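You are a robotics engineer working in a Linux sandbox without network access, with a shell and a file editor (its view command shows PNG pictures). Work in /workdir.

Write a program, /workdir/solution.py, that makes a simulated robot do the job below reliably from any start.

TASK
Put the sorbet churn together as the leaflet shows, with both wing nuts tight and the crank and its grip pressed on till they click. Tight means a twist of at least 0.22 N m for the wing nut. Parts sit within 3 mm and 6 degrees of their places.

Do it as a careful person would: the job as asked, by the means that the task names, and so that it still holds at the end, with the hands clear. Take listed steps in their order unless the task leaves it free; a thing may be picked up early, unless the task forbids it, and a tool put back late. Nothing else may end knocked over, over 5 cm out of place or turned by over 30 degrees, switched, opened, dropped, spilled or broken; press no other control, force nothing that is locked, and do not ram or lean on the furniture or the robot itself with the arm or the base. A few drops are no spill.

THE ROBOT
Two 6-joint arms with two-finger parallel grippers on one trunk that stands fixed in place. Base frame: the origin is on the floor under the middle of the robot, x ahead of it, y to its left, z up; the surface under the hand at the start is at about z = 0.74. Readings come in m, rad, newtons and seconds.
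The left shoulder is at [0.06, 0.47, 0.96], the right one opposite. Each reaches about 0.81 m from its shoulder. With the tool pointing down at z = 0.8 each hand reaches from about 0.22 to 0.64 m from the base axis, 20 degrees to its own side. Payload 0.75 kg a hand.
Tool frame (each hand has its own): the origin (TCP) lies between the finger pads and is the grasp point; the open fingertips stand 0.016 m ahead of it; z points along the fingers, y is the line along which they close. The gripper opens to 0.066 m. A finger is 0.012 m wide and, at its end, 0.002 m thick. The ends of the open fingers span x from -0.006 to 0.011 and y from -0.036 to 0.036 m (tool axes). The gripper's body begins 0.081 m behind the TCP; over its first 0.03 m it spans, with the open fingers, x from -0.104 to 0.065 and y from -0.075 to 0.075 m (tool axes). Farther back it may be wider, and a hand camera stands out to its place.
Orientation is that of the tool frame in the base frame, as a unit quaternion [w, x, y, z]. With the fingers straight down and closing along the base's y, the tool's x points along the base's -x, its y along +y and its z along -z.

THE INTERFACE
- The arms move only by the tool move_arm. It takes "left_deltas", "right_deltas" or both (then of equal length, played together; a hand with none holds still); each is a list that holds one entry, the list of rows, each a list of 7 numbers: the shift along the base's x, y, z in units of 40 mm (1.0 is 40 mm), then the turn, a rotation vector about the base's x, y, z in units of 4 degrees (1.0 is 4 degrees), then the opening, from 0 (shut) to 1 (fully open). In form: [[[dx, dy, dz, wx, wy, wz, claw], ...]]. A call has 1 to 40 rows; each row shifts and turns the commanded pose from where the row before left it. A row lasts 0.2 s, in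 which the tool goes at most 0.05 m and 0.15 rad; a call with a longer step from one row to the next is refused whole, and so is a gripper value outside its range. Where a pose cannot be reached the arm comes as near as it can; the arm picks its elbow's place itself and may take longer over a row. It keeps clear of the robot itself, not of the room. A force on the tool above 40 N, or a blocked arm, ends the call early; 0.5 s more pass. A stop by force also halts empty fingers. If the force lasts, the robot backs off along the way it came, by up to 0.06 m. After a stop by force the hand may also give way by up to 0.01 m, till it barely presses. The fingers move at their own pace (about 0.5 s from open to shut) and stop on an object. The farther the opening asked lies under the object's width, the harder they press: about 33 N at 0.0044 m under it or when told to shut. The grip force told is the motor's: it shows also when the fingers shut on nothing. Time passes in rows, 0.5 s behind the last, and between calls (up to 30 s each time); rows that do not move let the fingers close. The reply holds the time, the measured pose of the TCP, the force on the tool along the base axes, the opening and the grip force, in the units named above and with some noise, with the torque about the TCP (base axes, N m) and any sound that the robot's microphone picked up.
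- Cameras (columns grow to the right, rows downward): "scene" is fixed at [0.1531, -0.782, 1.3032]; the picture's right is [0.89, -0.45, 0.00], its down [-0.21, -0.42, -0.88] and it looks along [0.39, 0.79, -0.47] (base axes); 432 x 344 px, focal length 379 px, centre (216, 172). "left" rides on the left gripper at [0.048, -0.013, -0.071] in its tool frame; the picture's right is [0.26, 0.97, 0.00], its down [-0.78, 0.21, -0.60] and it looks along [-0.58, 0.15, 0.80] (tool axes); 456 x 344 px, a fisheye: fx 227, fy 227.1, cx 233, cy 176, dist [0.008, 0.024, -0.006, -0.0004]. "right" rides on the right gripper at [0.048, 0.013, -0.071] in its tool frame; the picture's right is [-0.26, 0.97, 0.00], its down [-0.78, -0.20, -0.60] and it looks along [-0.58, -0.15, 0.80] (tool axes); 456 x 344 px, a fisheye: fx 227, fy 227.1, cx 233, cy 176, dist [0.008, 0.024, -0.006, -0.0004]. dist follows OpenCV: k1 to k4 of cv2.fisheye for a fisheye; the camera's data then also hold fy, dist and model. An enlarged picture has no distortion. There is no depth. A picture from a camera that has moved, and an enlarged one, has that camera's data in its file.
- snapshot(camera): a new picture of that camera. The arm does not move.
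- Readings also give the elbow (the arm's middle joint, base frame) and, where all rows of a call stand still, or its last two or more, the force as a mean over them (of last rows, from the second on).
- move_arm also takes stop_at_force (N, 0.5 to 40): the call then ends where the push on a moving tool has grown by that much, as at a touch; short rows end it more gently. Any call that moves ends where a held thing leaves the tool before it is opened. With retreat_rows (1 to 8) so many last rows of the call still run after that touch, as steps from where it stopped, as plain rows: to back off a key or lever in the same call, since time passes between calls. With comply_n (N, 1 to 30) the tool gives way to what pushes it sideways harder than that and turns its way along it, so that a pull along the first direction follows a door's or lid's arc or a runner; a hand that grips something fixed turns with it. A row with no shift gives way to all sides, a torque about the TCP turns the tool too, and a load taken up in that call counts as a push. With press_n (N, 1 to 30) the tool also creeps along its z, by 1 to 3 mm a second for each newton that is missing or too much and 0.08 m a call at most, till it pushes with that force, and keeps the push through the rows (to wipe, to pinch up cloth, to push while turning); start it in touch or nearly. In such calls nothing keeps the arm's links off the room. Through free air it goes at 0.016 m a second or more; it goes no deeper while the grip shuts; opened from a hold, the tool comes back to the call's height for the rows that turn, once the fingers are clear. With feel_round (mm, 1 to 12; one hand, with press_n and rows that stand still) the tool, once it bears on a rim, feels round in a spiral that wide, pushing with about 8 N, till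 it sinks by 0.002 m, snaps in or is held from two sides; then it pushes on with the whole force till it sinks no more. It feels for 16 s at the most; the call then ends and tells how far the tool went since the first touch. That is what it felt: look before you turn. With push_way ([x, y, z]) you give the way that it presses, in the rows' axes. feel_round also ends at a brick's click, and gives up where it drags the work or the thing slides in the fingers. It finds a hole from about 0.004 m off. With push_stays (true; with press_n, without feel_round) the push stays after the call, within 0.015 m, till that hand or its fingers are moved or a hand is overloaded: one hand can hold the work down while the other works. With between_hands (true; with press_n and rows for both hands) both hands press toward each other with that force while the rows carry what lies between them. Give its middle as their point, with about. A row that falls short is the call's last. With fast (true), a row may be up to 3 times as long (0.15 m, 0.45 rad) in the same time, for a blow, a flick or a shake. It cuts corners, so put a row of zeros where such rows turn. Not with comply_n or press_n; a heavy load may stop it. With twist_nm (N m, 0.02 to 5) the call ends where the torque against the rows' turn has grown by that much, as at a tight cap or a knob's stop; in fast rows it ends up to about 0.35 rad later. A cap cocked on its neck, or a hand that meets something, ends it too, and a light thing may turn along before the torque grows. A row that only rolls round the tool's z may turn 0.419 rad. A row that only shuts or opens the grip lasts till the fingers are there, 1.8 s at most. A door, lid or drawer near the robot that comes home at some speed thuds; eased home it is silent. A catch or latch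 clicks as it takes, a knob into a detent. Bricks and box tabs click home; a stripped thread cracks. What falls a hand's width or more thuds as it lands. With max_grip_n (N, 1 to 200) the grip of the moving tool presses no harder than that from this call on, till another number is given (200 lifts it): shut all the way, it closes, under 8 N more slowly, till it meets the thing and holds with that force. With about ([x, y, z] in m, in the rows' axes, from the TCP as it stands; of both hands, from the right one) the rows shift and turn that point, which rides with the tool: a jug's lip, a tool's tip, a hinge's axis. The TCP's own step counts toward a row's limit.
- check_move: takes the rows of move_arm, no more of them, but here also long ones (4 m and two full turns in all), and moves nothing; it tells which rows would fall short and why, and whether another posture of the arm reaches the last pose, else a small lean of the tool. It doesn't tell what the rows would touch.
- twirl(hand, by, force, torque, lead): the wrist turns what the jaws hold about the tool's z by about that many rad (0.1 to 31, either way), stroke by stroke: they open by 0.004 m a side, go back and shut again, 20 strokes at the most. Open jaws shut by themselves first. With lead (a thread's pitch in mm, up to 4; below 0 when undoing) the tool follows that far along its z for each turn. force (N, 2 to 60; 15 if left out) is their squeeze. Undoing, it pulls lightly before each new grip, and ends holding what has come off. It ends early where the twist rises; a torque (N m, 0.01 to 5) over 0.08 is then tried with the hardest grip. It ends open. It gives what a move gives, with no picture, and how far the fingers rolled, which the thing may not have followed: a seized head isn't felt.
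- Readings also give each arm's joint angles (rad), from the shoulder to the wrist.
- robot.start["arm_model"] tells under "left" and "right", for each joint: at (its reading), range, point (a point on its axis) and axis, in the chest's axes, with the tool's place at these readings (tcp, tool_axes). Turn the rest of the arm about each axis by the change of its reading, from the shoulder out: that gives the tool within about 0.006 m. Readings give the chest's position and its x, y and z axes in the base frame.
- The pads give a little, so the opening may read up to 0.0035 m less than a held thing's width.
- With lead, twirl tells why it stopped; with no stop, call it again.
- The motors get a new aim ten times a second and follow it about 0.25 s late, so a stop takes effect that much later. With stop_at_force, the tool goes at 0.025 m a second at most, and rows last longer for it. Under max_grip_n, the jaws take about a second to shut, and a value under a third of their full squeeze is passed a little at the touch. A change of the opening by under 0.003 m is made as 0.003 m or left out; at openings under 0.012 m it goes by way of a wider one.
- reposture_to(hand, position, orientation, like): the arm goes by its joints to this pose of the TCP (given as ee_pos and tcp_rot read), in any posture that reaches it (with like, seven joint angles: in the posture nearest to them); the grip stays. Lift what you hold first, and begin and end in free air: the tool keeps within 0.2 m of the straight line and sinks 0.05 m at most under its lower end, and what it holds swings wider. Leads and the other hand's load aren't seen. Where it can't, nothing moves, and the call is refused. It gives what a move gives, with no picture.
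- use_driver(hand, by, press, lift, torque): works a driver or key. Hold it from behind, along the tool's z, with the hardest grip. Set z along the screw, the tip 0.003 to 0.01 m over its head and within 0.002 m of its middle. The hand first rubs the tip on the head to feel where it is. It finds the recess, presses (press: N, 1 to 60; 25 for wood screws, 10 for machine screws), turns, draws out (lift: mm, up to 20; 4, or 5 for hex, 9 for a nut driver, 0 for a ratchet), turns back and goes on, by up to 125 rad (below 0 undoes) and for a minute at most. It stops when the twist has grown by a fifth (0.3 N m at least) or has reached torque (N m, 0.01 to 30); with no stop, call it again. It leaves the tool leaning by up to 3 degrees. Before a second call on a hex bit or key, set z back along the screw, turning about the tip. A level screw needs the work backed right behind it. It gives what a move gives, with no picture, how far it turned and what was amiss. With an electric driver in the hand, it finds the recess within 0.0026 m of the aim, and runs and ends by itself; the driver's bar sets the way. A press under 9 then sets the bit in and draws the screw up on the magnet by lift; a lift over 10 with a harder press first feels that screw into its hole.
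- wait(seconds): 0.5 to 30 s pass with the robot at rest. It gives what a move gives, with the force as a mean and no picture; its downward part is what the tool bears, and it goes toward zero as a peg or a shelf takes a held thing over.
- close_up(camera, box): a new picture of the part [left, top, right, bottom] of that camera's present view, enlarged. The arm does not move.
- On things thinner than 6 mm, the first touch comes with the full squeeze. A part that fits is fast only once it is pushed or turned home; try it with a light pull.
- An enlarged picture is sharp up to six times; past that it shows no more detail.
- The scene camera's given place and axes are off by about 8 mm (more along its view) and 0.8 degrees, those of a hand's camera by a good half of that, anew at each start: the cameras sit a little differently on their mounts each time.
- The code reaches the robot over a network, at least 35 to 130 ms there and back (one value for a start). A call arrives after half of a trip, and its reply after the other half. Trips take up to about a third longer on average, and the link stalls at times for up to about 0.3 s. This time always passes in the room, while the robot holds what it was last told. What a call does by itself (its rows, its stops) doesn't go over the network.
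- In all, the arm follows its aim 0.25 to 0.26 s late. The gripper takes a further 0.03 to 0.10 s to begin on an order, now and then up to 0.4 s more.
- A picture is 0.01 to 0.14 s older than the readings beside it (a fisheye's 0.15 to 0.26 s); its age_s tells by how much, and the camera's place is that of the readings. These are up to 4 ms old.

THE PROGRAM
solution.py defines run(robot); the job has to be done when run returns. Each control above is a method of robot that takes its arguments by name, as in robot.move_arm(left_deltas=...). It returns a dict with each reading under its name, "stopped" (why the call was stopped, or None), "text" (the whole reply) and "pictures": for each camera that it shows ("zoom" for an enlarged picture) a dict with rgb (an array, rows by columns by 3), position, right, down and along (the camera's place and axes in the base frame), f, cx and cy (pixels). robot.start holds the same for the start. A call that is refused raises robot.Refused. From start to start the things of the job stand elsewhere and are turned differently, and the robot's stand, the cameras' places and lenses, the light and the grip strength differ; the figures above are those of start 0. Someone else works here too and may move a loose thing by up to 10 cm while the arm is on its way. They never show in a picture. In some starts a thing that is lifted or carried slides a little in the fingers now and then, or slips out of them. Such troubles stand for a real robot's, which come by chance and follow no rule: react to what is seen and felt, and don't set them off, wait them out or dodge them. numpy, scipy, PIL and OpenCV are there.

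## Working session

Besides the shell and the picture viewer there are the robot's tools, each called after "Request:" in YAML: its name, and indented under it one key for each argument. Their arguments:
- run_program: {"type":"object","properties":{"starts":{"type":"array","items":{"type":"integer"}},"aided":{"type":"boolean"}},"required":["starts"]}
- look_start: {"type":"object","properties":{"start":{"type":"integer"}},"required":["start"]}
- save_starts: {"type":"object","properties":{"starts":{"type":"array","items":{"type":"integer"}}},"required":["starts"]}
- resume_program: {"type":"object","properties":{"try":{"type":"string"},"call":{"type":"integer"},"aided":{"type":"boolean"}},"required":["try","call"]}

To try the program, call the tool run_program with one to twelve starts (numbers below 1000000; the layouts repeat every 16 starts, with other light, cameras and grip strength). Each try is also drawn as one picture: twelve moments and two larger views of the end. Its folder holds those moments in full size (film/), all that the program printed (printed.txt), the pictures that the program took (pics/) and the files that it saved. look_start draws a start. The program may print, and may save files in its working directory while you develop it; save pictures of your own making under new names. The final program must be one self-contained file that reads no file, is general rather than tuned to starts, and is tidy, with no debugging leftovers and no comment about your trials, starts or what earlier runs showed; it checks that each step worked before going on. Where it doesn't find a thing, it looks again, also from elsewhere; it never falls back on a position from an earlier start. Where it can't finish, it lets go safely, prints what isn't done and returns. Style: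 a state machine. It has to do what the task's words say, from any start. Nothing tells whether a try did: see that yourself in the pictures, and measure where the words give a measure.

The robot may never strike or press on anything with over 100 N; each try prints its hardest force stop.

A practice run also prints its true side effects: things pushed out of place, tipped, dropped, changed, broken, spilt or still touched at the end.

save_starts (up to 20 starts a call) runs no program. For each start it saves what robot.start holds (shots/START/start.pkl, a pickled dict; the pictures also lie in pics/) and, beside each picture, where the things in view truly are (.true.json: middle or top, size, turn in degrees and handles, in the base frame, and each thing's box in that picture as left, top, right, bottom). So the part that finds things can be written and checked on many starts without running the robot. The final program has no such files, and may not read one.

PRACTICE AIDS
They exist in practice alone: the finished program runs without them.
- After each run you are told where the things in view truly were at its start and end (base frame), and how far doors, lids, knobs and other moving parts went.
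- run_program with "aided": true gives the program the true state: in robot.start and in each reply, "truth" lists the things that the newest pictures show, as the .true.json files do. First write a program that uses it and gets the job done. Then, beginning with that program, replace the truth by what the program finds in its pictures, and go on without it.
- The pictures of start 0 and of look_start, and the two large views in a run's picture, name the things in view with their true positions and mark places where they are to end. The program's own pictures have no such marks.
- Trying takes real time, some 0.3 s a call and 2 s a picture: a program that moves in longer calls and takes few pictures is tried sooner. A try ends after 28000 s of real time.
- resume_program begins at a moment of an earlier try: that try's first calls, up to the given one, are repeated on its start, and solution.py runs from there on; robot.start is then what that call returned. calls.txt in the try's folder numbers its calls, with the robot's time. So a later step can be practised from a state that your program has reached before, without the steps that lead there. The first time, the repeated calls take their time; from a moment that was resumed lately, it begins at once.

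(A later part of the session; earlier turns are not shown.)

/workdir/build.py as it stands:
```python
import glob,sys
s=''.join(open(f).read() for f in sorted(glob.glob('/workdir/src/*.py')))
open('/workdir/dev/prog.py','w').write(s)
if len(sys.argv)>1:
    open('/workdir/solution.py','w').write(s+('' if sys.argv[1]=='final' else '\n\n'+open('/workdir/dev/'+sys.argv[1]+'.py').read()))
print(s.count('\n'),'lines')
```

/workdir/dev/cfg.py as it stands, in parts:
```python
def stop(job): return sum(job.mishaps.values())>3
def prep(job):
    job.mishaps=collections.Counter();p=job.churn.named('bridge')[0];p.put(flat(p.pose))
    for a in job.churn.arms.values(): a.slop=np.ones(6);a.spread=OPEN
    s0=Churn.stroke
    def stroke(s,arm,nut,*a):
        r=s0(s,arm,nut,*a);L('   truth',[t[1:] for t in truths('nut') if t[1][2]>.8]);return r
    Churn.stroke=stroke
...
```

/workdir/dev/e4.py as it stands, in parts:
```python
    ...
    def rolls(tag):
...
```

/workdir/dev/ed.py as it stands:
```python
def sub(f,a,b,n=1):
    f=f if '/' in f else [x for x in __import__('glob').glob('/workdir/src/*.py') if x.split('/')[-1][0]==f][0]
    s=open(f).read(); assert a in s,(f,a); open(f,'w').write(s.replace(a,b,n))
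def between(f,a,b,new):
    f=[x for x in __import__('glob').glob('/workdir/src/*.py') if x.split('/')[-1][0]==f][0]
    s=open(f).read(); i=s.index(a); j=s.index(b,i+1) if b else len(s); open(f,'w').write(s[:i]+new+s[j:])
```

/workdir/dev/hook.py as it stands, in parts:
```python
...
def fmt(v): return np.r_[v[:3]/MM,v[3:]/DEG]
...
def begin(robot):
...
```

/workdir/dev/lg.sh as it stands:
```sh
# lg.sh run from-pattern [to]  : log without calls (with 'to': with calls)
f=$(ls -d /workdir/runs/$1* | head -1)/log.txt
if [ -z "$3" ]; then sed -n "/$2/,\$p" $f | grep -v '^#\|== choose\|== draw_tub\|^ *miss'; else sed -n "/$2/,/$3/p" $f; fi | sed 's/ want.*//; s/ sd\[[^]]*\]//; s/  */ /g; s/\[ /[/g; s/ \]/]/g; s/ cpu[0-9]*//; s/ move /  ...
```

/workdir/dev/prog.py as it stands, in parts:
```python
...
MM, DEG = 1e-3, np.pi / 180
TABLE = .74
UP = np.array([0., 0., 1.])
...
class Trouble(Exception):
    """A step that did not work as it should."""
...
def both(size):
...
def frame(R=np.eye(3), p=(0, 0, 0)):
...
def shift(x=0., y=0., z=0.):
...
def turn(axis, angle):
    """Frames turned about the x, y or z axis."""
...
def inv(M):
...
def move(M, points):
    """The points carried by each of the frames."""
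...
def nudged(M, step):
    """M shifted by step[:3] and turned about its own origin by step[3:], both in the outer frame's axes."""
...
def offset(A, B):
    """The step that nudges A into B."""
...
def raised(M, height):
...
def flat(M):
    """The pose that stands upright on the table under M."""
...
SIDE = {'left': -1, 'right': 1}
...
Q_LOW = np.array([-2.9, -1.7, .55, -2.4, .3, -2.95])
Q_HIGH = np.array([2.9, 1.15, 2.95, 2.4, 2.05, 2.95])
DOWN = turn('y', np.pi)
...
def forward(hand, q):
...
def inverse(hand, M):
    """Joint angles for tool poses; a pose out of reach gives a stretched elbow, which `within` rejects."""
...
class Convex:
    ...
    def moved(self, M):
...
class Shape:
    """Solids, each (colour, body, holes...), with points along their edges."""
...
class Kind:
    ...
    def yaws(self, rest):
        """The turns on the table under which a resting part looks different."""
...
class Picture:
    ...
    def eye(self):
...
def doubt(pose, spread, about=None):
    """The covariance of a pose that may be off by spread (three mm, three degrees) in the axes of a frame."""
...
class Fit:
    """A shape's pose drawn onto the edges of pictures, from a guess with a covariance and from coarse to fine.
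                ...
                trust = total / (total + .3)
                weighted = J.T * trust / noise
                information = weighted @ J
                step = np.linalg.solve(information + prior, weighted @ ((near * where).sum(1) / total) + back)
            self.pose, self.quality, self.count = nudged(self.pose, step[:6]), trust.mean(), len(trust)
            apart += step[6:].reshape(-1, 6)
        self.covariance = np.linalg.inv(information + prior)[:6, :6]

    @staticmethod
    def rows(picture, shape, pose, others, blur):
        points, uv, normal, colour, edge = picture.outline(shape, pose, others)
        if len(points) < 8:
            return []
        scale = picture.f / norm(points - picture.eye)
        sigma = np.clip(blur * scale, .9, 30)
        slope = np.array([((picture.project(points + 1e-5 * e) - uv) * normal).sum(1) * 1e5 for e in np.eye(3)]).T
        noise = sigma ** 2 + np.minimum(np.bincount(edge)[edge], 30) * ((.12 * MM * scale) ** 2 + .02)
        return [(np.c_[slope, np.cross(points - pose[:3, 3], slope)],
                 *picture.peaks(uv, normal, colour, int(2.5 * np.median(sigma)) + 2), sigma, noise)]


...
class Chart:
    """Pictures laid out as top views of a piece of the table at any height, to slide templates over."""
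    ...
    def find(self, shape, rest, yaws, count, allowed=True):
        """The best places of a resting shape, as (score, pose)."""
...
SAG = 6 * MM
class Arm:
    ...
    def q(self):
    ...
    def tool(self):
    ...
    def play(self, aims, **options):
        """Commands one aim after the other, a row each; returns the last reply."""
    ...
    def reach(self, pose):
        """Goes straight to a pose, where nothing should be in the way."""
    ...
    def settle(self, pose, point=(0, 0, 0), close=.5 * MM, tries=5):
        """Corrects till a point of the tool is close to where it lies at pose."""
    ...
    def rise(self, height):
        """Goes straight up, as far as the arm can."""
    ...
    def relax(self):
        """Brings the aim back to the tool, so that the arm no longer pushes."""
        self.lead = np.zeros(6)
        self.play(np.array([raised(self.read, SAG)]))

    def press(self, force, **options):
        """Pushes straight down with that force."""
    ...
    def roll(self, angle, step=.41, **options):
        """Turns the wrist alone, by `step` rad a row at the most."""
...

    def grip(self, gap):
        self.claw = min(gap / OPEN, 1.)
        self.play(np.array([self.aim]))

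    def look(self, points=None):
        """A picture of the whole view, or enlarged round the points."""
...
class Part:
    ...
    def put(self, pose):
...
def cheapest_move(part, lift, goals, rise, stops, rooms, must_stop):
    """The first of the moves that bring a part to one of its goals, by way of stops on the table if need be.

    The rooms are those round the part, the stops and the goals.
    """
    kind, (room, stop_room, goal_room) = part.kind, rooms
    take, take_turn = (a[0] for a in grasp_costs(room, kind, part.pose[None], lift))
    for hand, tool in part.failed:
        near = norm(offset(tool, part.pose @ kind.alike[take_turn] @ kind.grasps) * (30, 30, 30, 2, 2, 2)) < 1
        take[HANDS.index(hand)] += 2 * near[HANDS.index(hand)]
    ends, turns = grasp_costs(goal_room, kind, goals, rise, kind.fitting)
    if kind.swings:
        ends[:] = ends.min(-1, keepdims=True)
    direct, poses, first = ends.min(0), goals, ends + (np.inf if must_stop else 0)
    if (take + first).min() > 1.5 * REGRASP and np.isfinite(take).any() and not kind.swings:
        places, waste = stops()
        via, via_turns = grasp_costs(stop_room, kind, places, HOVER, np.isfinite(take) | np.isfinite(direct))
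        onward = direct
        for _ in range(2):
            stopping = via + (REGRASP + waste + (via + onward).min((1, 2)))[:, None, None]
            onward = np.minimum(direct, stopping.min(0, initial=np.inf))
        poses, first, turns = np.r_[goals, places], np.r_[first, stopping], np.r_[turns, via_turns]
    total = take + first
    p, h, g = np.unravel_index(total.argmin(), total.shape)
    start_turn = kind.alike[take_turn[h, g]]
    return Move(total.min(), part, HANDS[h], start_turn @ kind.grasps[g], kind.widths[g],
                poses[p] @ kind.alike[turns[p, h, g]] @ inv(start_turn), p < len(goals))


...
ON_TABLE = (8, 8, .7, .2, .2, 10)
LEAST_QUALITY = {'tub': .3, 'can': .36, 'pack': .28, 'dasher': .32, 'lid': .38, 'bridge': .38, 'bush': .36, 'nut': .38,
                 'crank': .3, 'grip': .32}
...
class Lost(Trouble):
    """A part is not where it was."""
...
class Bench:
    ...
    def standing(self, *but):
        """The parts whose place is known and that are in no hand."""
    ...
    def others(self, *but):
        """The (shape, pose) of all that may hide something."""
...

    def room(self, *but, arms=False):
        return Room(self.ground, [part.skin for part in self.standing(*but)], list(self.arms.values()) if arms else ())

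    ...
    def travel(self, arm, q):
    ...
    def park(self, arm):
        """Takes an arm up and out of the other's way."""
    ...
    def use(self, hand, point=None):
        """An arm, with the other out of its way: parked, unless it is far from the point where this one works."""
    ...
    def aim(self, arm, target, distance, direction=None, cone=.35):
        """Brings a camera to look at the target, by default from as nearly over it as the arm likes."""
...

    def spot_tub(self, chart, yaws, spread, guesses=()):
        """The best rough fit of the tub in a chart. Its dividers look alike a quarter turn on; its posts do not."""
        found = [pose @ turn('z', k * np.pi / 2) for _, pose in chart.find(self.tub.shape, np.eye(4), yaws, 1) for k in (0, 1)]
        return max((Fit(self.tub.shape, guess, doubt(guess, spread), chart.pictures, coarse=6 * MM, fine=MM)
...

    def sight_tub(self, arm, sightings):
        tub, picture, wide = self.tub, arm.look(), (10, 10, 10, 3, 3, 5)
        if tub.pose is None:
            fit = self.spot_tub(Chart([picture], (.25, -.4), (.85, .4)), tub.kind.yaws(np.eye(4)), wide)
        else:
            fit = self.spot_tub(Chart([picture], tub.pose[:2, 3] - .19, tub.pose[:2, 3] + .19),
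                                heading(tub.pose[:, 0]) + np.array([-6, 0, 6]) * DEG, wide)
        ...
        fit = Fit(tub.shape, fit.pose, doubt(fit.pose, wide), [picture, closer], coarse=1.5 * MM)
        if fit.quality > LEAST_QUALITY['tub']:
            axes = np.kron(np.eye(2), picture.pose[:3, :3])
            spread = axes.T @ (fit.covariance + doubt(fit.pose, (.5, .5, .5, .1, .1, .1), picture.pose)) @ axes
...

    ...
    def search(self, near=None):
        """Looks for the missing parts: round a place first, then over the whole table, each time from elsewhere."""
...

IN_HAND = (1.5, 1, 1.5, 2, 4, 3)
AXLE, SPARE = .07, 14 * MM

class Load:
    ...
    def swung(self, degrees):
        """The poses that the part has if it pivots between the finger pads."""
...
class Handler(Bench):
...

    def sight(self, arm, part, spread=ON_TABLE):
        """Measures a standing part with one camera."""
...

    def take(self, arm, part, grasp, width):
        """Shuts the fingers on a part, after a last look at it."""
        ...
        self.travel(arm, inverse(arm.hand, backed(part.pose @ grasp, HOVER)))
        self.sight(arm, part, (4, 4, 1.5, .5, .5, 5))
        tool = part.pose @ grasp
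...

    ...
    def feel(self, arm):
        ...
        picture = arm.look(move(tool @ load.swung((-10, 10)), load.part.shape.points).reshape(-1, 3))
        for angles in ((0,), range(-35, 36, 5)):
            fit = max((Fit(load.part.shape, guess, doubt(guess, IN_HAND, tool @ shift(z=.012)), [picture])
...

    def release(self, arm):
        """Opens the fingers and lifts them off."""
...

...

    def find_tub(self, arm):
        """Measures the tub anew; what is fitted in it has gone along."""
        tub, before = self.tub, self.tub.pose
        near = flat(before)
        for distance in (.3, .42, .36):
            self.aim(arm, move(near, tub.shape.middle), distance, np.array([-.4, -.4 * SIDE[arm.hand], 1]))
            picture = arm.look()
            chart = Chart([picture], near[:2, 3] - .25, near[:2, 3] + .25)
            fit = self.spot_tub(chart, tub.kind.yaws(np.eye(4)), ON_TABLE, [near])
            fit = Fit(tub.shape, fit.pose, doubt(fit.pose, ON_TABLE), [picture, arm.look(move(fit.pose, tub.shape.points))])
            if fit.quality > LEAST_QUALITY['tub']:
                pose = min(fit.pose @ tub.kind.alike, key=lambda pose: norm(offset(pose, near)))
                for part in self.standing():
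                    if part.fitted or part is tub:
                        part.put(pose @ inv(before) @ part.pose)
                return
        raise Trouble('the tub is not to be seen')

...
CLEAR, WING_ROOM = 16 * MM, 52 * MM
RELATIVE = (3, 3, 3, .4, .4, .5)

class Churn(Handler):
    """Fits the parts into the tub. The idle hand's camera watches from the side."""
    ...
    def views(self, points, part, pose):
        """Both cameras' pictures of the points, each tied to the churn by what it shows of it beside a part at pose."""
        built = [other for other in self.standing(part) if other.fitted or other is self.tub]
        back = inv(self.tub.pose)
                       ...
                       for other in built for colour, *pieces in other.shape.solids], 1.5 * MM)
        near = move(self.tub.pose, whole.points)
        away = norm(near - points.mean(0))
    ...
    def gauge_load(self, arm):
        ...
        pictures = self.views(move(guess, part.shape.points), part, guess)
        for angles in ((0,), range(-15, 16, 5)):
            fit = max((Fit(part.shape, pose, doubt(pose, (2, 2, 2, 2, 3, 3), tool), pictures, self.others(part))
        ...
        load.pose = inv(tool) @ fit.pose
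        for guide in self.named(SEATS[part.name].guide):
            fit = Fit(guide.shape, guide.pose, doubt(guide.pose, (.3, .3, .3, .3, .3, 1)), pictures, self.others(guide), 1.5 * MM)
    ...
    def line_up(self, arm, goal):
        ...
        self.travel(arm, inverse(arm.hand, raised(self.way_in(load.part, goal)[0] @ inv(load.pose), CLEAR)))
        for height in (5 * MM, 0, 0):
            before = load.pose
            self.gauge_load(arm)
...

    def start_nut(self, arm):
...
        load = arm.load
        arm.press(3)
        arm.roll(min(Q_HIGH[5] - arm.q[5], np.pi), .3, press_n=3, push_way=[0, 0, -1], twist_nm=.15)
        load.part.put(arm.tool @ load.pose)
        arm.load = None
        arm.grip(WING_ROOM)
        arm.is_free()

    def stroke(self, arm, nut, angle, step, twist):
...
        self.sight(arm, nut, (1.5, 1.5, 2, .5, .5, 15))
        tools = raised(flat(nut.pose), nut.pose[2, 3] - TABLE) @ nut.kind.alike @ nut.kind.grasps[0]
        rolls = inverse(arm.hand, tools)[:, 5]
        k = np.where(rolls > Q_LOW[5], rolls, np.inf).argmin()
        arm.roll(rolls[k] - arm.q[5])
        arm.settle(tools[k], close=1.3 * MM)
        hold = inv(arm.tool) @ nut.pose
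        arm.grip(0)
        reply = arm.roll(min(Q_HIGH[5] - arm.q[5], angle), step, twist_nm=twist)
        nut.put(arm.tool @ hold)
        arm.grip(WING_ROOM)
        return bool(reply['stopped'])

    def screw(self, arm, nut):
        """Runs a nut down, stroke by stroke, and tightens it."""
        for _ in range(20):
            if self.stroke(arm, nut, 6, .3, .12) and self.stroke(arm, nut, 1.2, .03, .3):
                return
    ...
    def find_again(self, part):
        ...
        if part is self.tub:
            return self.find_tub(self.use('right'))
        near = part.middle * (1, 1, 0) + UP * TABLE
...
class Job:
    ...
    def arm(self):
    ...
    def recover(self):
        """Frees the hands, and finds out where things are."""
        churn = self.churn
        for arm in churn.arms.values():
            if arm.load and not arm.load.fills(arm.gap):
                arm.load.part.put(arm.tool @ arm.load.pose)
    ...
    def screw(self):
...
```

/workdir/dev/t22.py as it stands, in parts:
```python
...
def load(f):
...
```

Request:
run_program:
  starts: [2]
  aided: true

```text
start 2: the program ran to its end; ended at 78 s after 40 calls; force stops 0; side effects: none; picture: runs/033_start2/film.png
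truly, at the start (base frame, m): churn tub middle [0.518, 0.066, 0.839], turned -89.0 degrees; churn can middle [0.293, -0.095, 0.804], turned -162.0 degrees; cold pack middle [0.462, -0.13, 0.814], turned 93.0 degrees; cold pack middle [0.297, 0.035, 0.814], turned -94.0 degrees; cold pack middle [0.299, -0.192, 0.814], turned -5.0 degrees; cold pack middle [0.325, 0.171, 0.814], turned 135.0 degrees; dasher middle [0.511, 0.398, 0.747], turned -78.0 degrees; can lid middle [0.563, -0.179, 0.755], turned -173.0 degrees; churn bridge middle [0.482, 0.287, 0.749], turned -177.0 degrees; brass bush middle [0.361, -0.305, 0.751], turned -2.0 degrees; wing nut middle [0.487, -0.384, 0.751], turned -166.0 degrees; wing nut middle [0.551, -0.277, 0.751], turned 4.0 degrees; crank middle [0.477, -0.333, 0.751], turned 179.0 degrees; crank grip middle [0.618, -0.351, 0.754], turned -83.0 degrees
truly, at the end (base frame, m): churn tub middle [0.518, 0.066, 0.839], turned -89.0 degrees; churn can middle [0.293, -0.095, 0.804], turned -162.0 degrees; cold pack middle [0.462, -0.13, 0.814], turned 93.0 degrees; cold pack middle [0.297, 0.035, 0.814], turned -94.0 degrees; cold pack middle [0.299, -0.192, 0.814], turned -5.0 degrees; cold pack middle [0.325, 0.171, 0.814], turned 135.0 degrees; dasher middle [0.511, 0.398, 0.747], turned -78.0 degrees; can lid middle [0.563, -0.179, 0.755], turned -173.0 degrees; churn bridge middle [0.482, 0.287, 0.749], turned -177.0 degrees; brass bush middle [0.361, -0.305, 0.751], turned -2.0 degrees; wing nut middle [0.487, -0.384, 0.751], turned -166.0 degrees; wing nut middle [0.551, -0.277, 0.751], turned 4.0 degrees; crank middle [0.477, -0.333, 0.751], turned 179.0 degrees; crank grip middle [0.618, -0.351, 0.754], turned -83.0 degrees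; sorbet churn leaflet middle [0.786, -0.185, 0.873], turned -96.0 degrees
exact [[2.1, -3.3, 1.3], [-2.7, 1.5, -2.6], [1.8, -1.2, 2.7], [-1.7, 1.0, -2.9]] [ 1.5  0.5  8.5  0.7 -1.5  0.4]
later [[-0.9, 0.3, 4.4], [-2.0, 1.9, -3.6], [2.3, -1.5, 4.7], [-2.3, 1.3, -4.8]] [ 3.5 -0.1  7.4  0.6 -1.4  0.3]
stopped in row 1 (right hand): the force on the tool changed by as much as was asked; the commanded pose now lies on the row's line, as far along as the tool got
reset [[-1.9, 0.9, 4.3], [2.0, 3.0, -7.4], [-1.2, -3.2, 6.8], [0.5, 2.7, -7.8]] [-0.3 -1.6 11.1  0.4 -0.2  0.3]
reset2 [[-0.7, -1.2, 1.0], [2.4, 1.7, -10.3], [-2.1, -1.2, 10.8], [1.5, 1.8, -11.0]] [ 0.7 -1.8 12.4  0.5 -0.5  0.2]
```

```bash
cd /workdir && python3 - <<'E'
exec(open('dev/ed.py').read())
sub('d',"        self.play(np.array([raised(self.read, SAG)]))","        self.play(frame(self.aim[:3, :3], [self.read[:3, 3] + UP * SAG]))")
between('g',"    def sight(","    def take(",'''    def measure(self, part, guesses, spread, pictures, about=None):
        """The pose of a part in pictures, or None. The first guess will do if it fits well; else all are tried."""
        fits, least = [], LEAST_QUALITY[part.name]
        for guess in guesses:
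            fits.append(Fit(part.shape, guess, doubt(guess, spread, about), pictures, self.others(part)))
            if fits[0].quality > least + .1:
                break
        fit = max(fits, key=lambda fit: fit.quality)
        return fit.pose if fit.quality > least else None

    def sight(self, arm, part, spread=NEARLY, spins=(0,)):
        """Measures a standing part with one camera."""
        picture = arm.look(move(part.pose, part.shape.points) + self.rng.uniform(-.01, .01, part.shape.points.shape))
        pose = self.measure(part, part.pose @ turn('z', np.array(spins) * DEG), spread, [picture])
        if pose is None:
            raise Lost(part)
        part.put(pose)

''')
sub('g',"self.sight(arm, part, (4, 4, 1.5, .5, .5, 5))","self.sight(arm, part)",9)
sub('g',"IN_HAND = (1.5, 1, 1.5, 2, 4, 3)\n","NEARLY, IN_HAND = (4, 4, 1.5, .5, .5, 5), (1.5, 1, 1.5, 2, 4, 3)\nSWINGS = sorted(range(-35, 36, 5), key=abs)\n")
between('g',"        for angles in ((0,), range(-35, 36, 5)):","    def release",'''        pose = self.measure(load.part, tool @ load.swung(SWINGS), IN_HAND, [picture], tool @ shift(z=.012))
        if pose is not None:
            load.pose = inv(tool) @ pose

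''')
between('h',"        for angles in ((0,), range(-15, 16, 5)):","        for guide in",'''        pose = self.measure(part, tool @ load.swung(SWINGS[:7]), (2, 2, 2, 2, 3, 3), pictures, tool)
        if pose is None:
            raise Trouble(f'the {part.name} does not sit in the fingers as it should')
        load.pose = inv(tool) @ pose
''')
sub('h',"self.sight(arm, nut, (1.5, 1.5, 2, .5, .5, 15))","self.sight(arm, nut, (1.5, 1.5, 2, .5, .5, 10), range(0, 61, 12))")
sub('h',"""        arm.roll(rolls[k] - arm.q[5])
""","""        arm.reach(raised(arm.tool, tools[k, 2, 3] + 6 * MM - arm.tool[2, 3]))
        arm.roll(rolls[k] - arm.q[5])
""")
sub('i',"""        churn = self.churn
        if not any(""","""        churn = self.churn
        churn.search()
        if not any(""")
E
python3 build.py e2; sed -i 's/>3$/>1/' dev/cfg.py; sed -i 's/^def prep(job):/def prep(job):\n    for a in job.churn.arms.values(): a.aim=nudged(a.aim,np.zeros(6))/' dev/cfg.py
```

```text
1973 lines
```

Request:
resume_program:
  try: "025_start2"
  call: 555
  aided: true

```text
start 2: the program ran to its end; ended at 1047 s after 264 calls; force stops 0; side effects: none; picture: runs/034_start2/film.png
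truly, at the start (base frame, m): churn tub middle [0.518, 0.066, 0.839], turned -89.0 degrees; churn can middle [0.293, -0.095, 0.804], turned -162.0 degrees; cold pack middle [0.462, -0.13, 0.814], turned 93.0 degrees; cold pack middle [0.297, 0.035, 0.814], turned -94.0 degrees; cold pack middle [0.299, -0.192, 0.814], turned -5.0 degrees; cold pack middle [0.325, 0.171, 0.814], turned 135.0 degrees; dasher middle [0.511, 0.398, 0.747], turned -78.0 degrees; can lid middle [0.563, -0.179, 0.755], turned -173.0 degrees; churn bridge middle [0.482, 0.287, 0.749], turned -177.0 degrees; brass bush middle [0.361, -0.305, 0.751], turned -2.0 degrees; wing nut middle [0.487, -0.384, 0.751], turned -166.0 degrees; wing nut middle [0.551, -0.277, 0.751], turned 4.0 degrees; crank middle [0.477, -0.333, 0.751], turned 179.0 degrees; crank grip middle [0.618, -0.351, 0.754], turned -83.0 degrees
truly, at the end (base frame, m): churn tub middle [0.371, -0.099, 0.839], turned -27.0 degrees; churn can middle [0.371, -0.1, 0.822], turned -158.0 degrees; cold pack middle [0.433, -0.081, 0.832], turned 108.0 degrees; cold pack middle [0.313, -0.118, 0.832], turned -73.0 degrees; cold pack middle [0.393, -0.157, 0.832], turned 19.0 degrees; cold pack middle [0.354, -0.039, 0.832], turned -165.0 degrees; dasher middle [0.372, -0.1, 0.861], turned -162.0 degrees; can lid middle [0.372, -0.1, 0.893], turned 129.0 degrees; churn bridge middle [0.372, -0.1, 0.921], turned 153.0 degrees; brass bush middle [0.373, -0.1, 0.925], turned 1.0 degrees; wing nut middle [0.272, -0.048, 0.935], turned -136.0 degrees; wing nut middle [0.551, -0.277, 0.751], turned 4.0 degrees; crank middle [0.477, -0.333, 0.751], turned 179.0 degrees; crank grip middle [0.618, -0.351, 0.754], turned -83.0 degrees
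miss [ 0.6  0.4 -0.4 -0.3 -0.1  0.3]
miss [ 0.1 -0.1  0.   0.1  0.  -0. ]
check: the tub is not where it was
recover: the tub is not to be seen
CRASH after IndexError('list index out of range')
```

```bash
cd /workdir && W=400 sh dev/lg.sh 034_start2 '== screw' '== recover' | sed "s/'push_way': \[0 0 -1\]//; s/ d\[0 0 0\]//; s/(right hand).*//" | tail -38 | cut -c1-170; ls runs/034_start2/fits | tail -4
```

```text
#775 t984 r n1 d[0.3 0.8 4.2] p[272.3 -46 954.6] F[-1.4 -4.6 -5.9] T-0.03 q2.90 gap52.0  miss[-0.3 -0.3 0.6 0 0 0.1]
#776 t986 r n8 p[271.1 -45.4 963] F[-4.6 -10.4 -2.9] T-0.03 q-0.30 gap52.0 
#777 t987 r n1 d[3.2 -2.7 -33.1] p[272.9 -44.5 942.6] F[-0.9 -0.1 13.5] T-0.03 q-0.29 gap51.7  miss[0 -2 6.8 0.8 -0.5 -0.5]
#778 t988 r n1 d[0.7 -1.9 25.2] p[274.9 -47.8 946.6] F[8.1 16.4 0.9] T0.0 q-0.29 gap52.0  miss[-2.1 1.2 2.8 0.1 -0.2 0.4]
#779 t988 r n1 d[-4.2 2.9 3.9] p[272.7 -46.7 949.6] F[5.5 8.5 -3.6] T-0.02 q-0.29 gap52.0  miss[0.1 0.1 -0.2 -0.1 0.4 -0]
#780 t990 r n1 p[272.3 -46.5 949.6] F[5.8 11.3 -0.5] T0.01 q-0.29 gap19.0 
#781 t993 r {'twist_nm': 0.12} n11 p[270.2 -48.2 949.5] F[-4.1 -9.7 -7.8] T-0.01 q2.88 gap19.0 
#782 t994 r n1 p[271.6 -48.3 950.2] F[-0.3 -3.1 -4.7] T0.04 q2.89 gap52.0 
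 truth [([0.272 -0.048 0.935] -104.0 0)]
 fit53 #784 nut q0.53 n232 d[0.7 0.1 -0.4 -0.1 0.4 -0.1] at[272.7 -46.5 924.9] y75.3
#785 t996 r n1 d[-0.2 0 4.1] p[271.7 -48 952.7] F[-0.8 -1.9 -6.6] T0.01 q2.89 gap52.0  miss[-0.1 -0.1 2.1 0 0 0]
#786 t998 r n8 p[270.5 -46.6 962.9] F[-5.9 -11.8 -3.2] T0.01 q-0.30 gap52.0 
#787 t999 r n1 d[2.4 -2.6 -33.3] p[271.6 -46.8 942.4] F[-5.8 -8.4 9.2] T0.03 q-0.29 gap52.0  miss[0.4 -1 6.7 1.1 -0.6 -0.3]
#788 t1000 r n1 d[0.6 -0.5 24.9] p[273.4 -48.7 948.9] F[7.7 17.1 2.2] T0.0 q-0.28 gap52.0  miss[-1.5 0.8 0.2 -0.3 0.1 0.6]
#789 t1001 r n1 d[-2.7 2.1 -5.2] p[272.6 -49.5 949.3] F[-2.9 -7.5 -2.9] T-0.05 q-0.29 gap52.0  miss[-0.7 1.6 -0.3 0 -0.1 -0]
#790 t1002 r n1 p[270.6 -48.9 949.1] F[-1.1 -0.5 0.3] T-0.03 q-0.29 gap18.7 
#791 t1004 r {'twist_nm': 0.12} n11 p[273.5 -46.9 949.2] F[3.2 8.1 2.9] T-0.19 q0.52 gap17.7 ['stopped in row 4 
#792 t1005 r n1 p[273.3 -47.3 949.2] F[-3.8 -6.1 -3.0] T0.0 q0.50 gap51.5 
 truth [([0.272 -0.048 0.935] -129.0 0)]
 fit54 #794 nut q0.29 n244 d[-2.9 -3.1 -1.2 0 -0.1 -3.9] at[272.2 -46.6 923.6] y24.9
 fit55 #794 nut q0.52 n239 d[-3.1 -3 -1 0.5 0.2 11.3] at[272 -46.5 923.8] y52.0
 fit56 #794 nut q0.52 n239 d[-3.1 -3.1 -1 0.6 0.2 -0.7] at[272 -46.6 923.8] y52.0
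 fit57 #794 nut q0.51 n240 d[-3.2 -3.2 -1 0.6 0.1 -12.8] at[271.9 -46.7 923.9] y52.0
 fit58 #794 nut q0.50 n245 d[-3.3 -3.3 -0.8 0.6 0 -24.8] at[271.8 -46.8 924] y51.9
 fit59 #794 nut q0.16 n243 d[1 -0.9 0.5 0 0 -29.4] at[276.1 -44.4 925.4] y59.4
#795 t1007 r n1 d[0 0 11] p[272.9 -48.2 950.4] F[-0.2 -0.1 -7.0] T0.03 q0.50 gap51.5  miss[0.4 1 3.5 0.3 -0.1 0]
#796 t1010 r n9 p[273.9 -48.1 962.3] F[-5.1 -11.9 -1.9] T-0.01 q-3.02 gap51.5 
#797 t1010 r n1 d[-3.5 0.2 -17.6] p[271.3 -44.7 949.9] F[1.6 1.6 5.3] T0.03 q-3.02 gap51.5  miss[0 -3.2 -1.9 -0.1 0.3 -0.1]
#798 t1011 r n1 d[2.2 -3.9 10.3] p[270.7 -48.5 946.3] F[7.9 15.9 1.0] T0.08 q-3.02 gap51.5  miss[0.6 0.6 1.6 0 0 0.1]
#799 t1013 r n1 p[270.5 -48.6 946.6] F[5.5 11.0 -0.5] T-0.01 q-3.02 gap19.0 
#800 t1020 r {'twist_nm': 0.3} n40 p[268.9 -49 946.8] F[-2.9 -5.2 -0.8] T-0.03 q-2.45 gap18.0 ['stopped in row 23 
#801 t1022 r n1 p[268.9 -49.1 946.8] F[-1.2 -3.5 -1.5] T0.0 q-2.45 gap52.0 
 truth [([0.272 -0.048 0.935] -136.0 0)]
#802 t1023 r n6 d[-0.2 -0.6 56.3] p[269.4 -48.8 992.8] F[0.9 1.4 -7.2] T0.01 q-2.45 gap52.0  miss[-0.7 -0.4 9 0.8 -0.5 0.1]
== check #802
 fit60 #804 whole q0.23 n274 d[-4.5 -1.1 5 -0.1 0.4 -0.5] at[372.3 -97.8 744.8] y148.1
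 fit61 #805 whole q0.23 n339 d[-5.5 -5.8 0 -0.5 0.4 -0.2] at[371.4 -102.6 739.8] y148.4
== recover #805
070_tub.jpg
071_tub.jpg
072_tub.jpg
073_tub.jpg
```

```bash
cd /workdir && cat > dev/e4.py <<'E'
exec(open('/workdir/dev/hook.py').read())
def run(robot):
    robot,job=begin(robot)
    b=Churn(robot);a=b.arms['right'];b.park(b.arms['left'])
    def rolls(tag,n,gain,step=.41):
        print(tag)
        for k in range(n):
            p=a.read;q=a.q;ang=np.pi*(-1)**k;a.roll(ang,step)
            d=(a.read[:3,2]-p[:3,2])
            print('  ',(a.read-p)[:3,3]/MM,d[:2]/DEG,(a.q-q)[:5]/DEG,'belief',fmt(offset(a.read,a.aim))[3:])
            a.aim=nudged(a.aim,np.r_[0,0,0,gain*np.cross(a.read[:3,2],d/2)])
    def go(x,y,z):
        q=inverse('right',shift(x,y,z)@DOWN);q[5]=-.3;t=forward('right',q)
        b.travel(a,inverse('right',raised(t,.03)));a.reach(raised(t,.01));a.settle(t)
    go(.28,-.04,.96);rolls('exact',2,0);rolls('slow',2,0,.14);rolls('learn',8,1);go(.45,-.15,.99);rolls('other',4,1)
E
python3 build.py e4
```

```text
1973 lines
```

Request:
run_program:
  starts: [2]
  aided: true

```text
start 2: the program ran to its end; ended at 63 s after 31 calls; force stops 0; side effects: none; picture: runs/035_start2/film.png
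truly, at the start (base frame, m): churn tub middle [0.518, 0.066, 0.839], turned -89.0 degrees; churn can middle [0.293, -0.095, 0.804], turned -162.0 degrees; cold pack middle [0.462, -0.13, 0.814], turned 93.0 degrees; cold pack middle [0.297, 0.035, 0.814], turned -94.0 degrees; cold pack middle [0.299, -0.192, 0.814], turned -5.0 degrees; cold pack middle [0.325, 0.171, 0.814], turned 135.0 degrees; dasher middle [0.511, 0.398, 0.747], turned -78.0 degrees; can lid middle [0.563, -0.179, 0.755], turned -173.0 degrees; churn bridge middle [0.482, 0.287, 0.749], turned -177.0 degrees; brass bush middle [0.361, -0.305, 0.751], turned -2.0 degrees; wing nut middle [0.487, -0.384, 0.751], turned -166.0 degrees; wing nut middle [0.551, -0.277, 0.751], turned 4.0 degrees; crank middle [0.477, -0.333, 0.751], turned 179.0 degrees; crank grip middle [0.618, -0.351, 0.754], turned -83.0 degrees
truly, at the end (base frame, m): churn tub middle [0.518, 0.066, 0.839], turned -89.0 degrees; churn can middle [0.293, -0.095, 0.804], turned -162.0 degrees; cold pack middle [0.462, -0.13, 0.814], turned 93.0 degrees; cold pack middle [0.297, 0.035, 0.814], turned -94.0 degrees; cold pack middle [0.299, -0.192, 0.814], turned -5.0 degrees; cold pack middle [0.325, 0.171, 0.814], turned 135.0 degrees; dasher middle [0.511, 0.398, 0.747], turned -78.0 degrees; can lid middle [0.563, -0.179, 0.755], turned -173.0 degrees; churn bridge middle [0.482, 0.287, 0.749], turned -177.0 degrees; brass bush middle [0.361, -0.305, 0.751], turned -2.0 degrees; wing nut middle [0.487, -0.384, 0.751], turned -166.0 degrees; wing nut middle [0.551, -0.277, 0.751], turned 4.0 degrees; crank middle [0.477, -0.333, 0.751], turned 179.0 degrees; crank grip middle [0.618, -0.351, 0.754], turned -83.0 degrees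; sorbet churn leaflet middle [0.786, -0.185, 0.873], turned -96.0 degrees
exact
   [-0.7 -3.3 -4.9] [ 1.  -2.2] [ 0.7  0.6 -0.  -1.8  0.9] belief [ 1.6  0.2 -0.1]
   [-2.2  1.5 -4.3] [-1.5  1. ] [-0.4  0.   0.7  1.8 -1.1] belief [ 0.6 -1.2  0.5]
slow
   [ 1.6 -0.7  4.8] [ 1.5 -1. ] [ 0.5  0.  -1.  -1.8  1.2] belief [ 1.6  0.2 -0.3]
   [-1.  -0.1 -5. ] [-1.5  1.1] [-0.7 -0.2  1.2  1.9 -1.4] belief [ 0.5 -1.3  0.4]
learn
   [ 1.8 -0.6  4.5] [ 1.5 -1.1] [ 0.5  0.1 -1.  -1.9  1.2] belief [ 1.6  0.2 -0.1]
   [ 0.2  0.9 -0.1] [0.1 0.2] [ 0.   0.  -0.   0.  -0.2] belief [ 0.8 -0.4  0.8]
   [ 0.1  0.1 -0.1] [ 0.1 -0.1] [ 0.   0.1 -0.1 -0.1  0. ] belief [ 1.  -0.4 -0.2]
   [-0.5  0.3  0. ] [-0. -0.] [ 0.1  0.  -0.   0.   0. ] belief [ 1.  -0.4  0.5]
   [-0.1  0.  -0.1] [-0.1 -0.1] [-0.   0.1 -0.1  0.   0.1] belief [ 1.1 -0.5 -0.2]
   [0.1 0.  0.3] [0.1 0.1] [ 0.  -0.1  0.1 -0.  -0.1] belief [ 1.  -0.4  0.5]
   [-0.2  0.1 -0.6] [-0.1 -0.1] [ 0.   0.1 -0.   0.   0. ] belief [ 1.1 -0.5 -0.2]
   [-0.3 -0.4 -0.1] [-0.1 -0.1] [-0.  -0.   0.   0.1  0.1] belief [ 1.1 -0.6  0.5]
other
   [1.2 0.7 3.2] [0.5 0.1] [ 0.1 -0.  -0.6 -0.2  0.2] belief [ 1.7 -1.9 -0.3]
   [ 0.1 -1.1  1. ] [0.6 0.1] [ 0.  -0.6  0.8 -0.3 -0.7] belief [ 1.7 -1.6  0.6]
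   [ 1.3  1.1 -0.5] [0.3 0.4] [-0.1 -0.   0.1  0.1 -0.6] belief [ 1.3 -1.6  0.1]
   [-0.3  0.2  0.4] [0.1 0.2] [ 0.  -0.2  0.3  0.1 -0.3] belief [ 1.3 -1.6  0.5]
```

```bash
cd /workdir && python3 - <<'E'
exec(open('dev/ed.py').read())
sub('d',"""    def grip(self, gap):""","""    def spin(self, angle):
        \"\"\"Rolls the free hand. If it tips in half a turn, that tells how the aim's axis really lies.\"\"\"
        axis = self.read[:3, 2]
        self.roll(angle)
        if abs(abs(angle) - np.pi) < .8:
            self.aim = nudged(self.aim, np.r_[0, 0, 0, np.cross(axis, self.read[:3, 2]) / 2])

    def grip(self, gap):""")
between('h',"    def start_nut(","    def screw(",'''    def start_nut(self, arm):
        """Presses the held nut on its thread, turns it in and lets go."""
        load = arm.load
        arm.press(3)
        arm.roll(min(Q_HIGH[5] - arm.q[5], np.pi), .3, press_n=3, push_way=[0, 0, -1], twist_nm=.15)
        load.part.put(arm.tool @ load.pose)
        arm.relax()
        arm.load = None
        arm.grip(WING_ROOM)

    def stroke(self, arm, nut, angle, step, twist):
        """Takes a nut on its stud anew, turns it on and lets go. Tells whether the twist came to that much."""
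        self.sight(arm, nut, (1.5, 1.5, 2, .5, .5, 10), range(0, 61, 15))
        tools = raised(flat(nut.pose), nut.pose[2, 3] - TABLE) @ nut.kind.alike @ nut.kind.grasps[0]
        rolls = inverse(arm.hand, tools)[:, 5]
        k = np.where(rolls > Q_LOW[5], rolls, np.inf).argmin()
        arm.spin(rolls[k] - arm.q[5])
        arm.settle(tools[k], close=1.3 * MM)
        arm.grip(0)
        hold = inv(arm.tool) @ frame(nut.pose[:3, :3], move(arm.tool, inv(nut.kind.grasps[0])[:3, 3]) * (1, 1, 0) + UP * nut.pose[2, 3])
        stopped = arm.roll(min(Q_HIGH[5] - arm.q[5], angle), step, twist_nm=twist)['stopped']
        nut.put(arm.tool @ hold)
        arm.grip(WING_ROOM)
        if stopped:
            arm.rise(10 * MM)
        return 'torque' in (stopped or '')

''')
sub('h',"""        hold = inv(arm.tool) @ frame(nut.pose[:3, :3], move(arm.tool, inv(nut.kind.grasps[0])[:3, 3]) * (1, 1, 0) + UP * nut.pose[2, 3])
        stopped = arm.roll(min(Q_HIGH[5] - arm.q[5], angle), step, twist_nm=twist)['stopped']
        nut.put(arm.tool @ hold)
""","""        before = arm.q[5]
        stopped = arm.roll(min(Q_HIGH[5] - before, angle), step, twist_nm=twist)['stopped']
        nut.put(nut.pose @ turn('z', before - arm.q[5]))
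""")
sub('h',"""        for height in (5 * MM, 0, 0):
""","""        if load.part.name == 'nut':
            for _ in range(2):
                arm.spin(-np.pi * np.sign(arm.q[5] + .1))
        for height in (5 * MM, 0, 0):
""")
sub('h',"""            for _ in range(2):
                arm.spin(-np.pi * np.sign(arm.q[5] + .1))
""","""            for angle in np.array(both(2.9)) * (1 if arm.q[5] > 0 else -1):
                arm.spin(angle)
""")
sub('h',"self.stroke(arm, nut, 1.2, .03, .3)","self.stroke(arm, nut, 1.2, .03, .34)")
# compound tub
sub('f',"""    def room(self, *but""","""    def built(self, *but):
        \"\"\"The tub and the parts that are fitted in it, and their shape as a whole.\"\"\"
        parts, back = [part for part in self.standing(*but) if part.fitted or part is self.tub], inv(self.tub.pose)
        return parts, Shape([(colour, *(piece.moved(back @ part.pose) for piece in pieces))
                             for part in parts for colour, *pieces in part.shape.solids], 1.5 * MM)

    def room(self, *but""")
between('f',"    def spot_tub(","    def sight_tub",'''    @staticmethod
    def spot_tub(shape, chart, yaws, spread, guesses=()):
        """The best rough fit of the tub in a chart. Its dividers look alike a quarter turn on; its posts do not."""
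        found = [pose @ turn('z', k * np.pi / 2) for _, pose in chart.find(shape, np.eye(4), yaws, 1) for k in range(2)]
        return max((Fit(shape, guess, doubt(guess, spread), chart.pictures, coarse=6 * MM, fine=MM)
                    for guess in (*found, *guesses)), key=lambda fit: fit.quality, default=None)

''')
sub('f',"self.spot_tub(Chart([picture], (.25","self.spot_tub(tub.shape, Chart([picture], (.25")
sub('f',"self.spot_tub(Chart([picture], tub.pose","self.spot_tub(tub.shape, Chart([picture], tub.pose")
between('g',"    def find_tub(",None,'''    def find_tub(self, arm):
        """Measures the tub anew; what is fitted in it has gone along."""
        (parts, whole), before = self.built(), self.tub.pose
        near = flat(before)
        for distance in (.32, .42, .36):
            self.aim(arm, move(near, whole.middle), distance, np.array([-.4, -.4 * SIDE[arm.hand], 1]))
            picture = arm.look()
            chart = Chart([picture], near[:2, 3] - .25, near[:2, 3] + .25)
            pose = self.spot_tub(whole, chart, self.tub.kind.yaws(np.eye(4)), ON_TABLE, [near]).pose
            pose = max(pose @ self.tub.kind.alike, key=lambda pose: pose[:3, 0] @ near[:3, 0])
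            fit = Fit(whole, pose, doubt(pose, ON_TABLE), [picture, arm.look(move(pose, whole.points))], self.others(*parts))
            if fit.quality > LEAST_QUALITY['tub']:
                for part in parts:
                    part.put(fit.pose @ inv(before) @ part.pose)
                return
        raise Trouble('the tub is not to be seen')
''')
between('h',"        built = [other for other","        near = move(self.tub.pose, whole","        built, whole = self.built(part)\n")
sub('h',"            if fit.quality > LEAST_QUALITY['tub']:\n","            if fit.quality > LEAST_QUALITY['tub'] and abs(offset(self.tub.pose, fit.pose)[5]) < 1.5 * DEG:\n")
sub('h',"RELATIVE = (3, 3, 3, .4, .4, .5)","RELATIVE = (3, 3, 3, .4, .4, .8)")
sub('h',"return self.find_tub(self.use('right'))","return self.find_tub(self.use('left' if self.arms['right'].load else 'right'))")
E
python3 build.py e2; sed -i 's/>1$/>2/' dev/cfg.py
```

```text
1987 lines
```

Request:
resume_program:
  try: "025_start2"
  call: 555
  aided: true

```text
start 2: the program ran to its end; ended at 1501 s after 556 calls; force stops 0; side effects: none; picture: runs/036_start2/film.png
truly, at the start (base frame, m): churn tub middle [0.518, 0.066, 0.839], turned -89.0 degrees; churn can middle [0.293, -0.095, 0.804], turned -162.0 degrees; cold pack middle [0.462, -0.13, 0.814], turned 93.0 degrees; cold pack middle [0.297, 0.035, 0.814], turned -94.0 degrees; cold pack middle [0.299, -0.192, 0.814], turned -5.0 degrees; cold pack middle [0.325, 0.171, 0.814], turned 135.0 degrees; dasher middle [0.511, 0.398, 0.747], turned -78.0 degrees; can lid middle [0.563, -0.179, 0.755], turned -173.0 degrees; churn bridge middle [0.482, 0.287, 0.749], turned -177.0 degrees; brass bush middle [0.361,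 -0.305, 0.751], turned -2.0 degrees; wing nut middle [0.487, -0.384, 0.751], turned -166.0 degrees; wing nut middle [0.551, -0.277, 0.751], turned 4.0 degrees; crank middle [0.477, -0.333, 0.751], turned 179.0 degrees; crank grip middle [0.618, -0.351, 0.754], turned -83.0 degrees
truly, at the end (base frame, m): churn tub middle [0.376, -0.098, 0.839], turned -31.0 degrees; churn can middle [0.377, -0.098, 0.822], turned -163.0 degrees; cold pack middle [0.439, -0.084, 0.832], turned 104.0 degrees; cold pack middle [0.318, -0.113, 0.832], turned -77.0 degrees; cold pack middle [0.393, -0.157, 0.832], turned 15.0 degrees; cold pack middle [0.365, -0.037, 0.832], turned -169.0 degrees; dasher middle [0.377, -0.099, 0.861], turned -167.0 degrees; can lid middle [0.377, -0.098, 0.893], turned 124.0 degrees; churn bridge middle [0.377, -0.099, 0.921], turned 149.0 degrees; brass bush middle [0.377, -0.099, 0.925], turned -7.0 degrees; wing nut middle [0.551, -0.277, 0.751], turned 4.0 degrees; crank middle [0.477, -0.333, 0.751], turned 179.0 degrees; crank grip middle [0.618, -0.351, 0.754], turned -83.0 degrees; small yellow t-shirt middle [0.793, -0.581, 0.772], its own corners (two of the hem, then the upper outer ends) [[0.714, -0.586, 0.741], [0.786, -0.577, 0.741], [0.842, -0.679, 0.741], [0.738, -0.504, 0.741]], the middle of its top edge [0.877, -0.603, 0.745], 20% lying open; folded blue t-shirt middle [0.431, -0.555, 0.771], turned -89.0 degrees
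miss [ 0.1  0.2 -0.6 -0.6  0.  -0. ]
miss [-0.6 -0.1  0.4 -0.5 -0.4  0. ]
check: the nut is not where it was
recover: the nut is not to be found
choose: the nut is not to be found
CRASH after IndexError('list index out of range')
```

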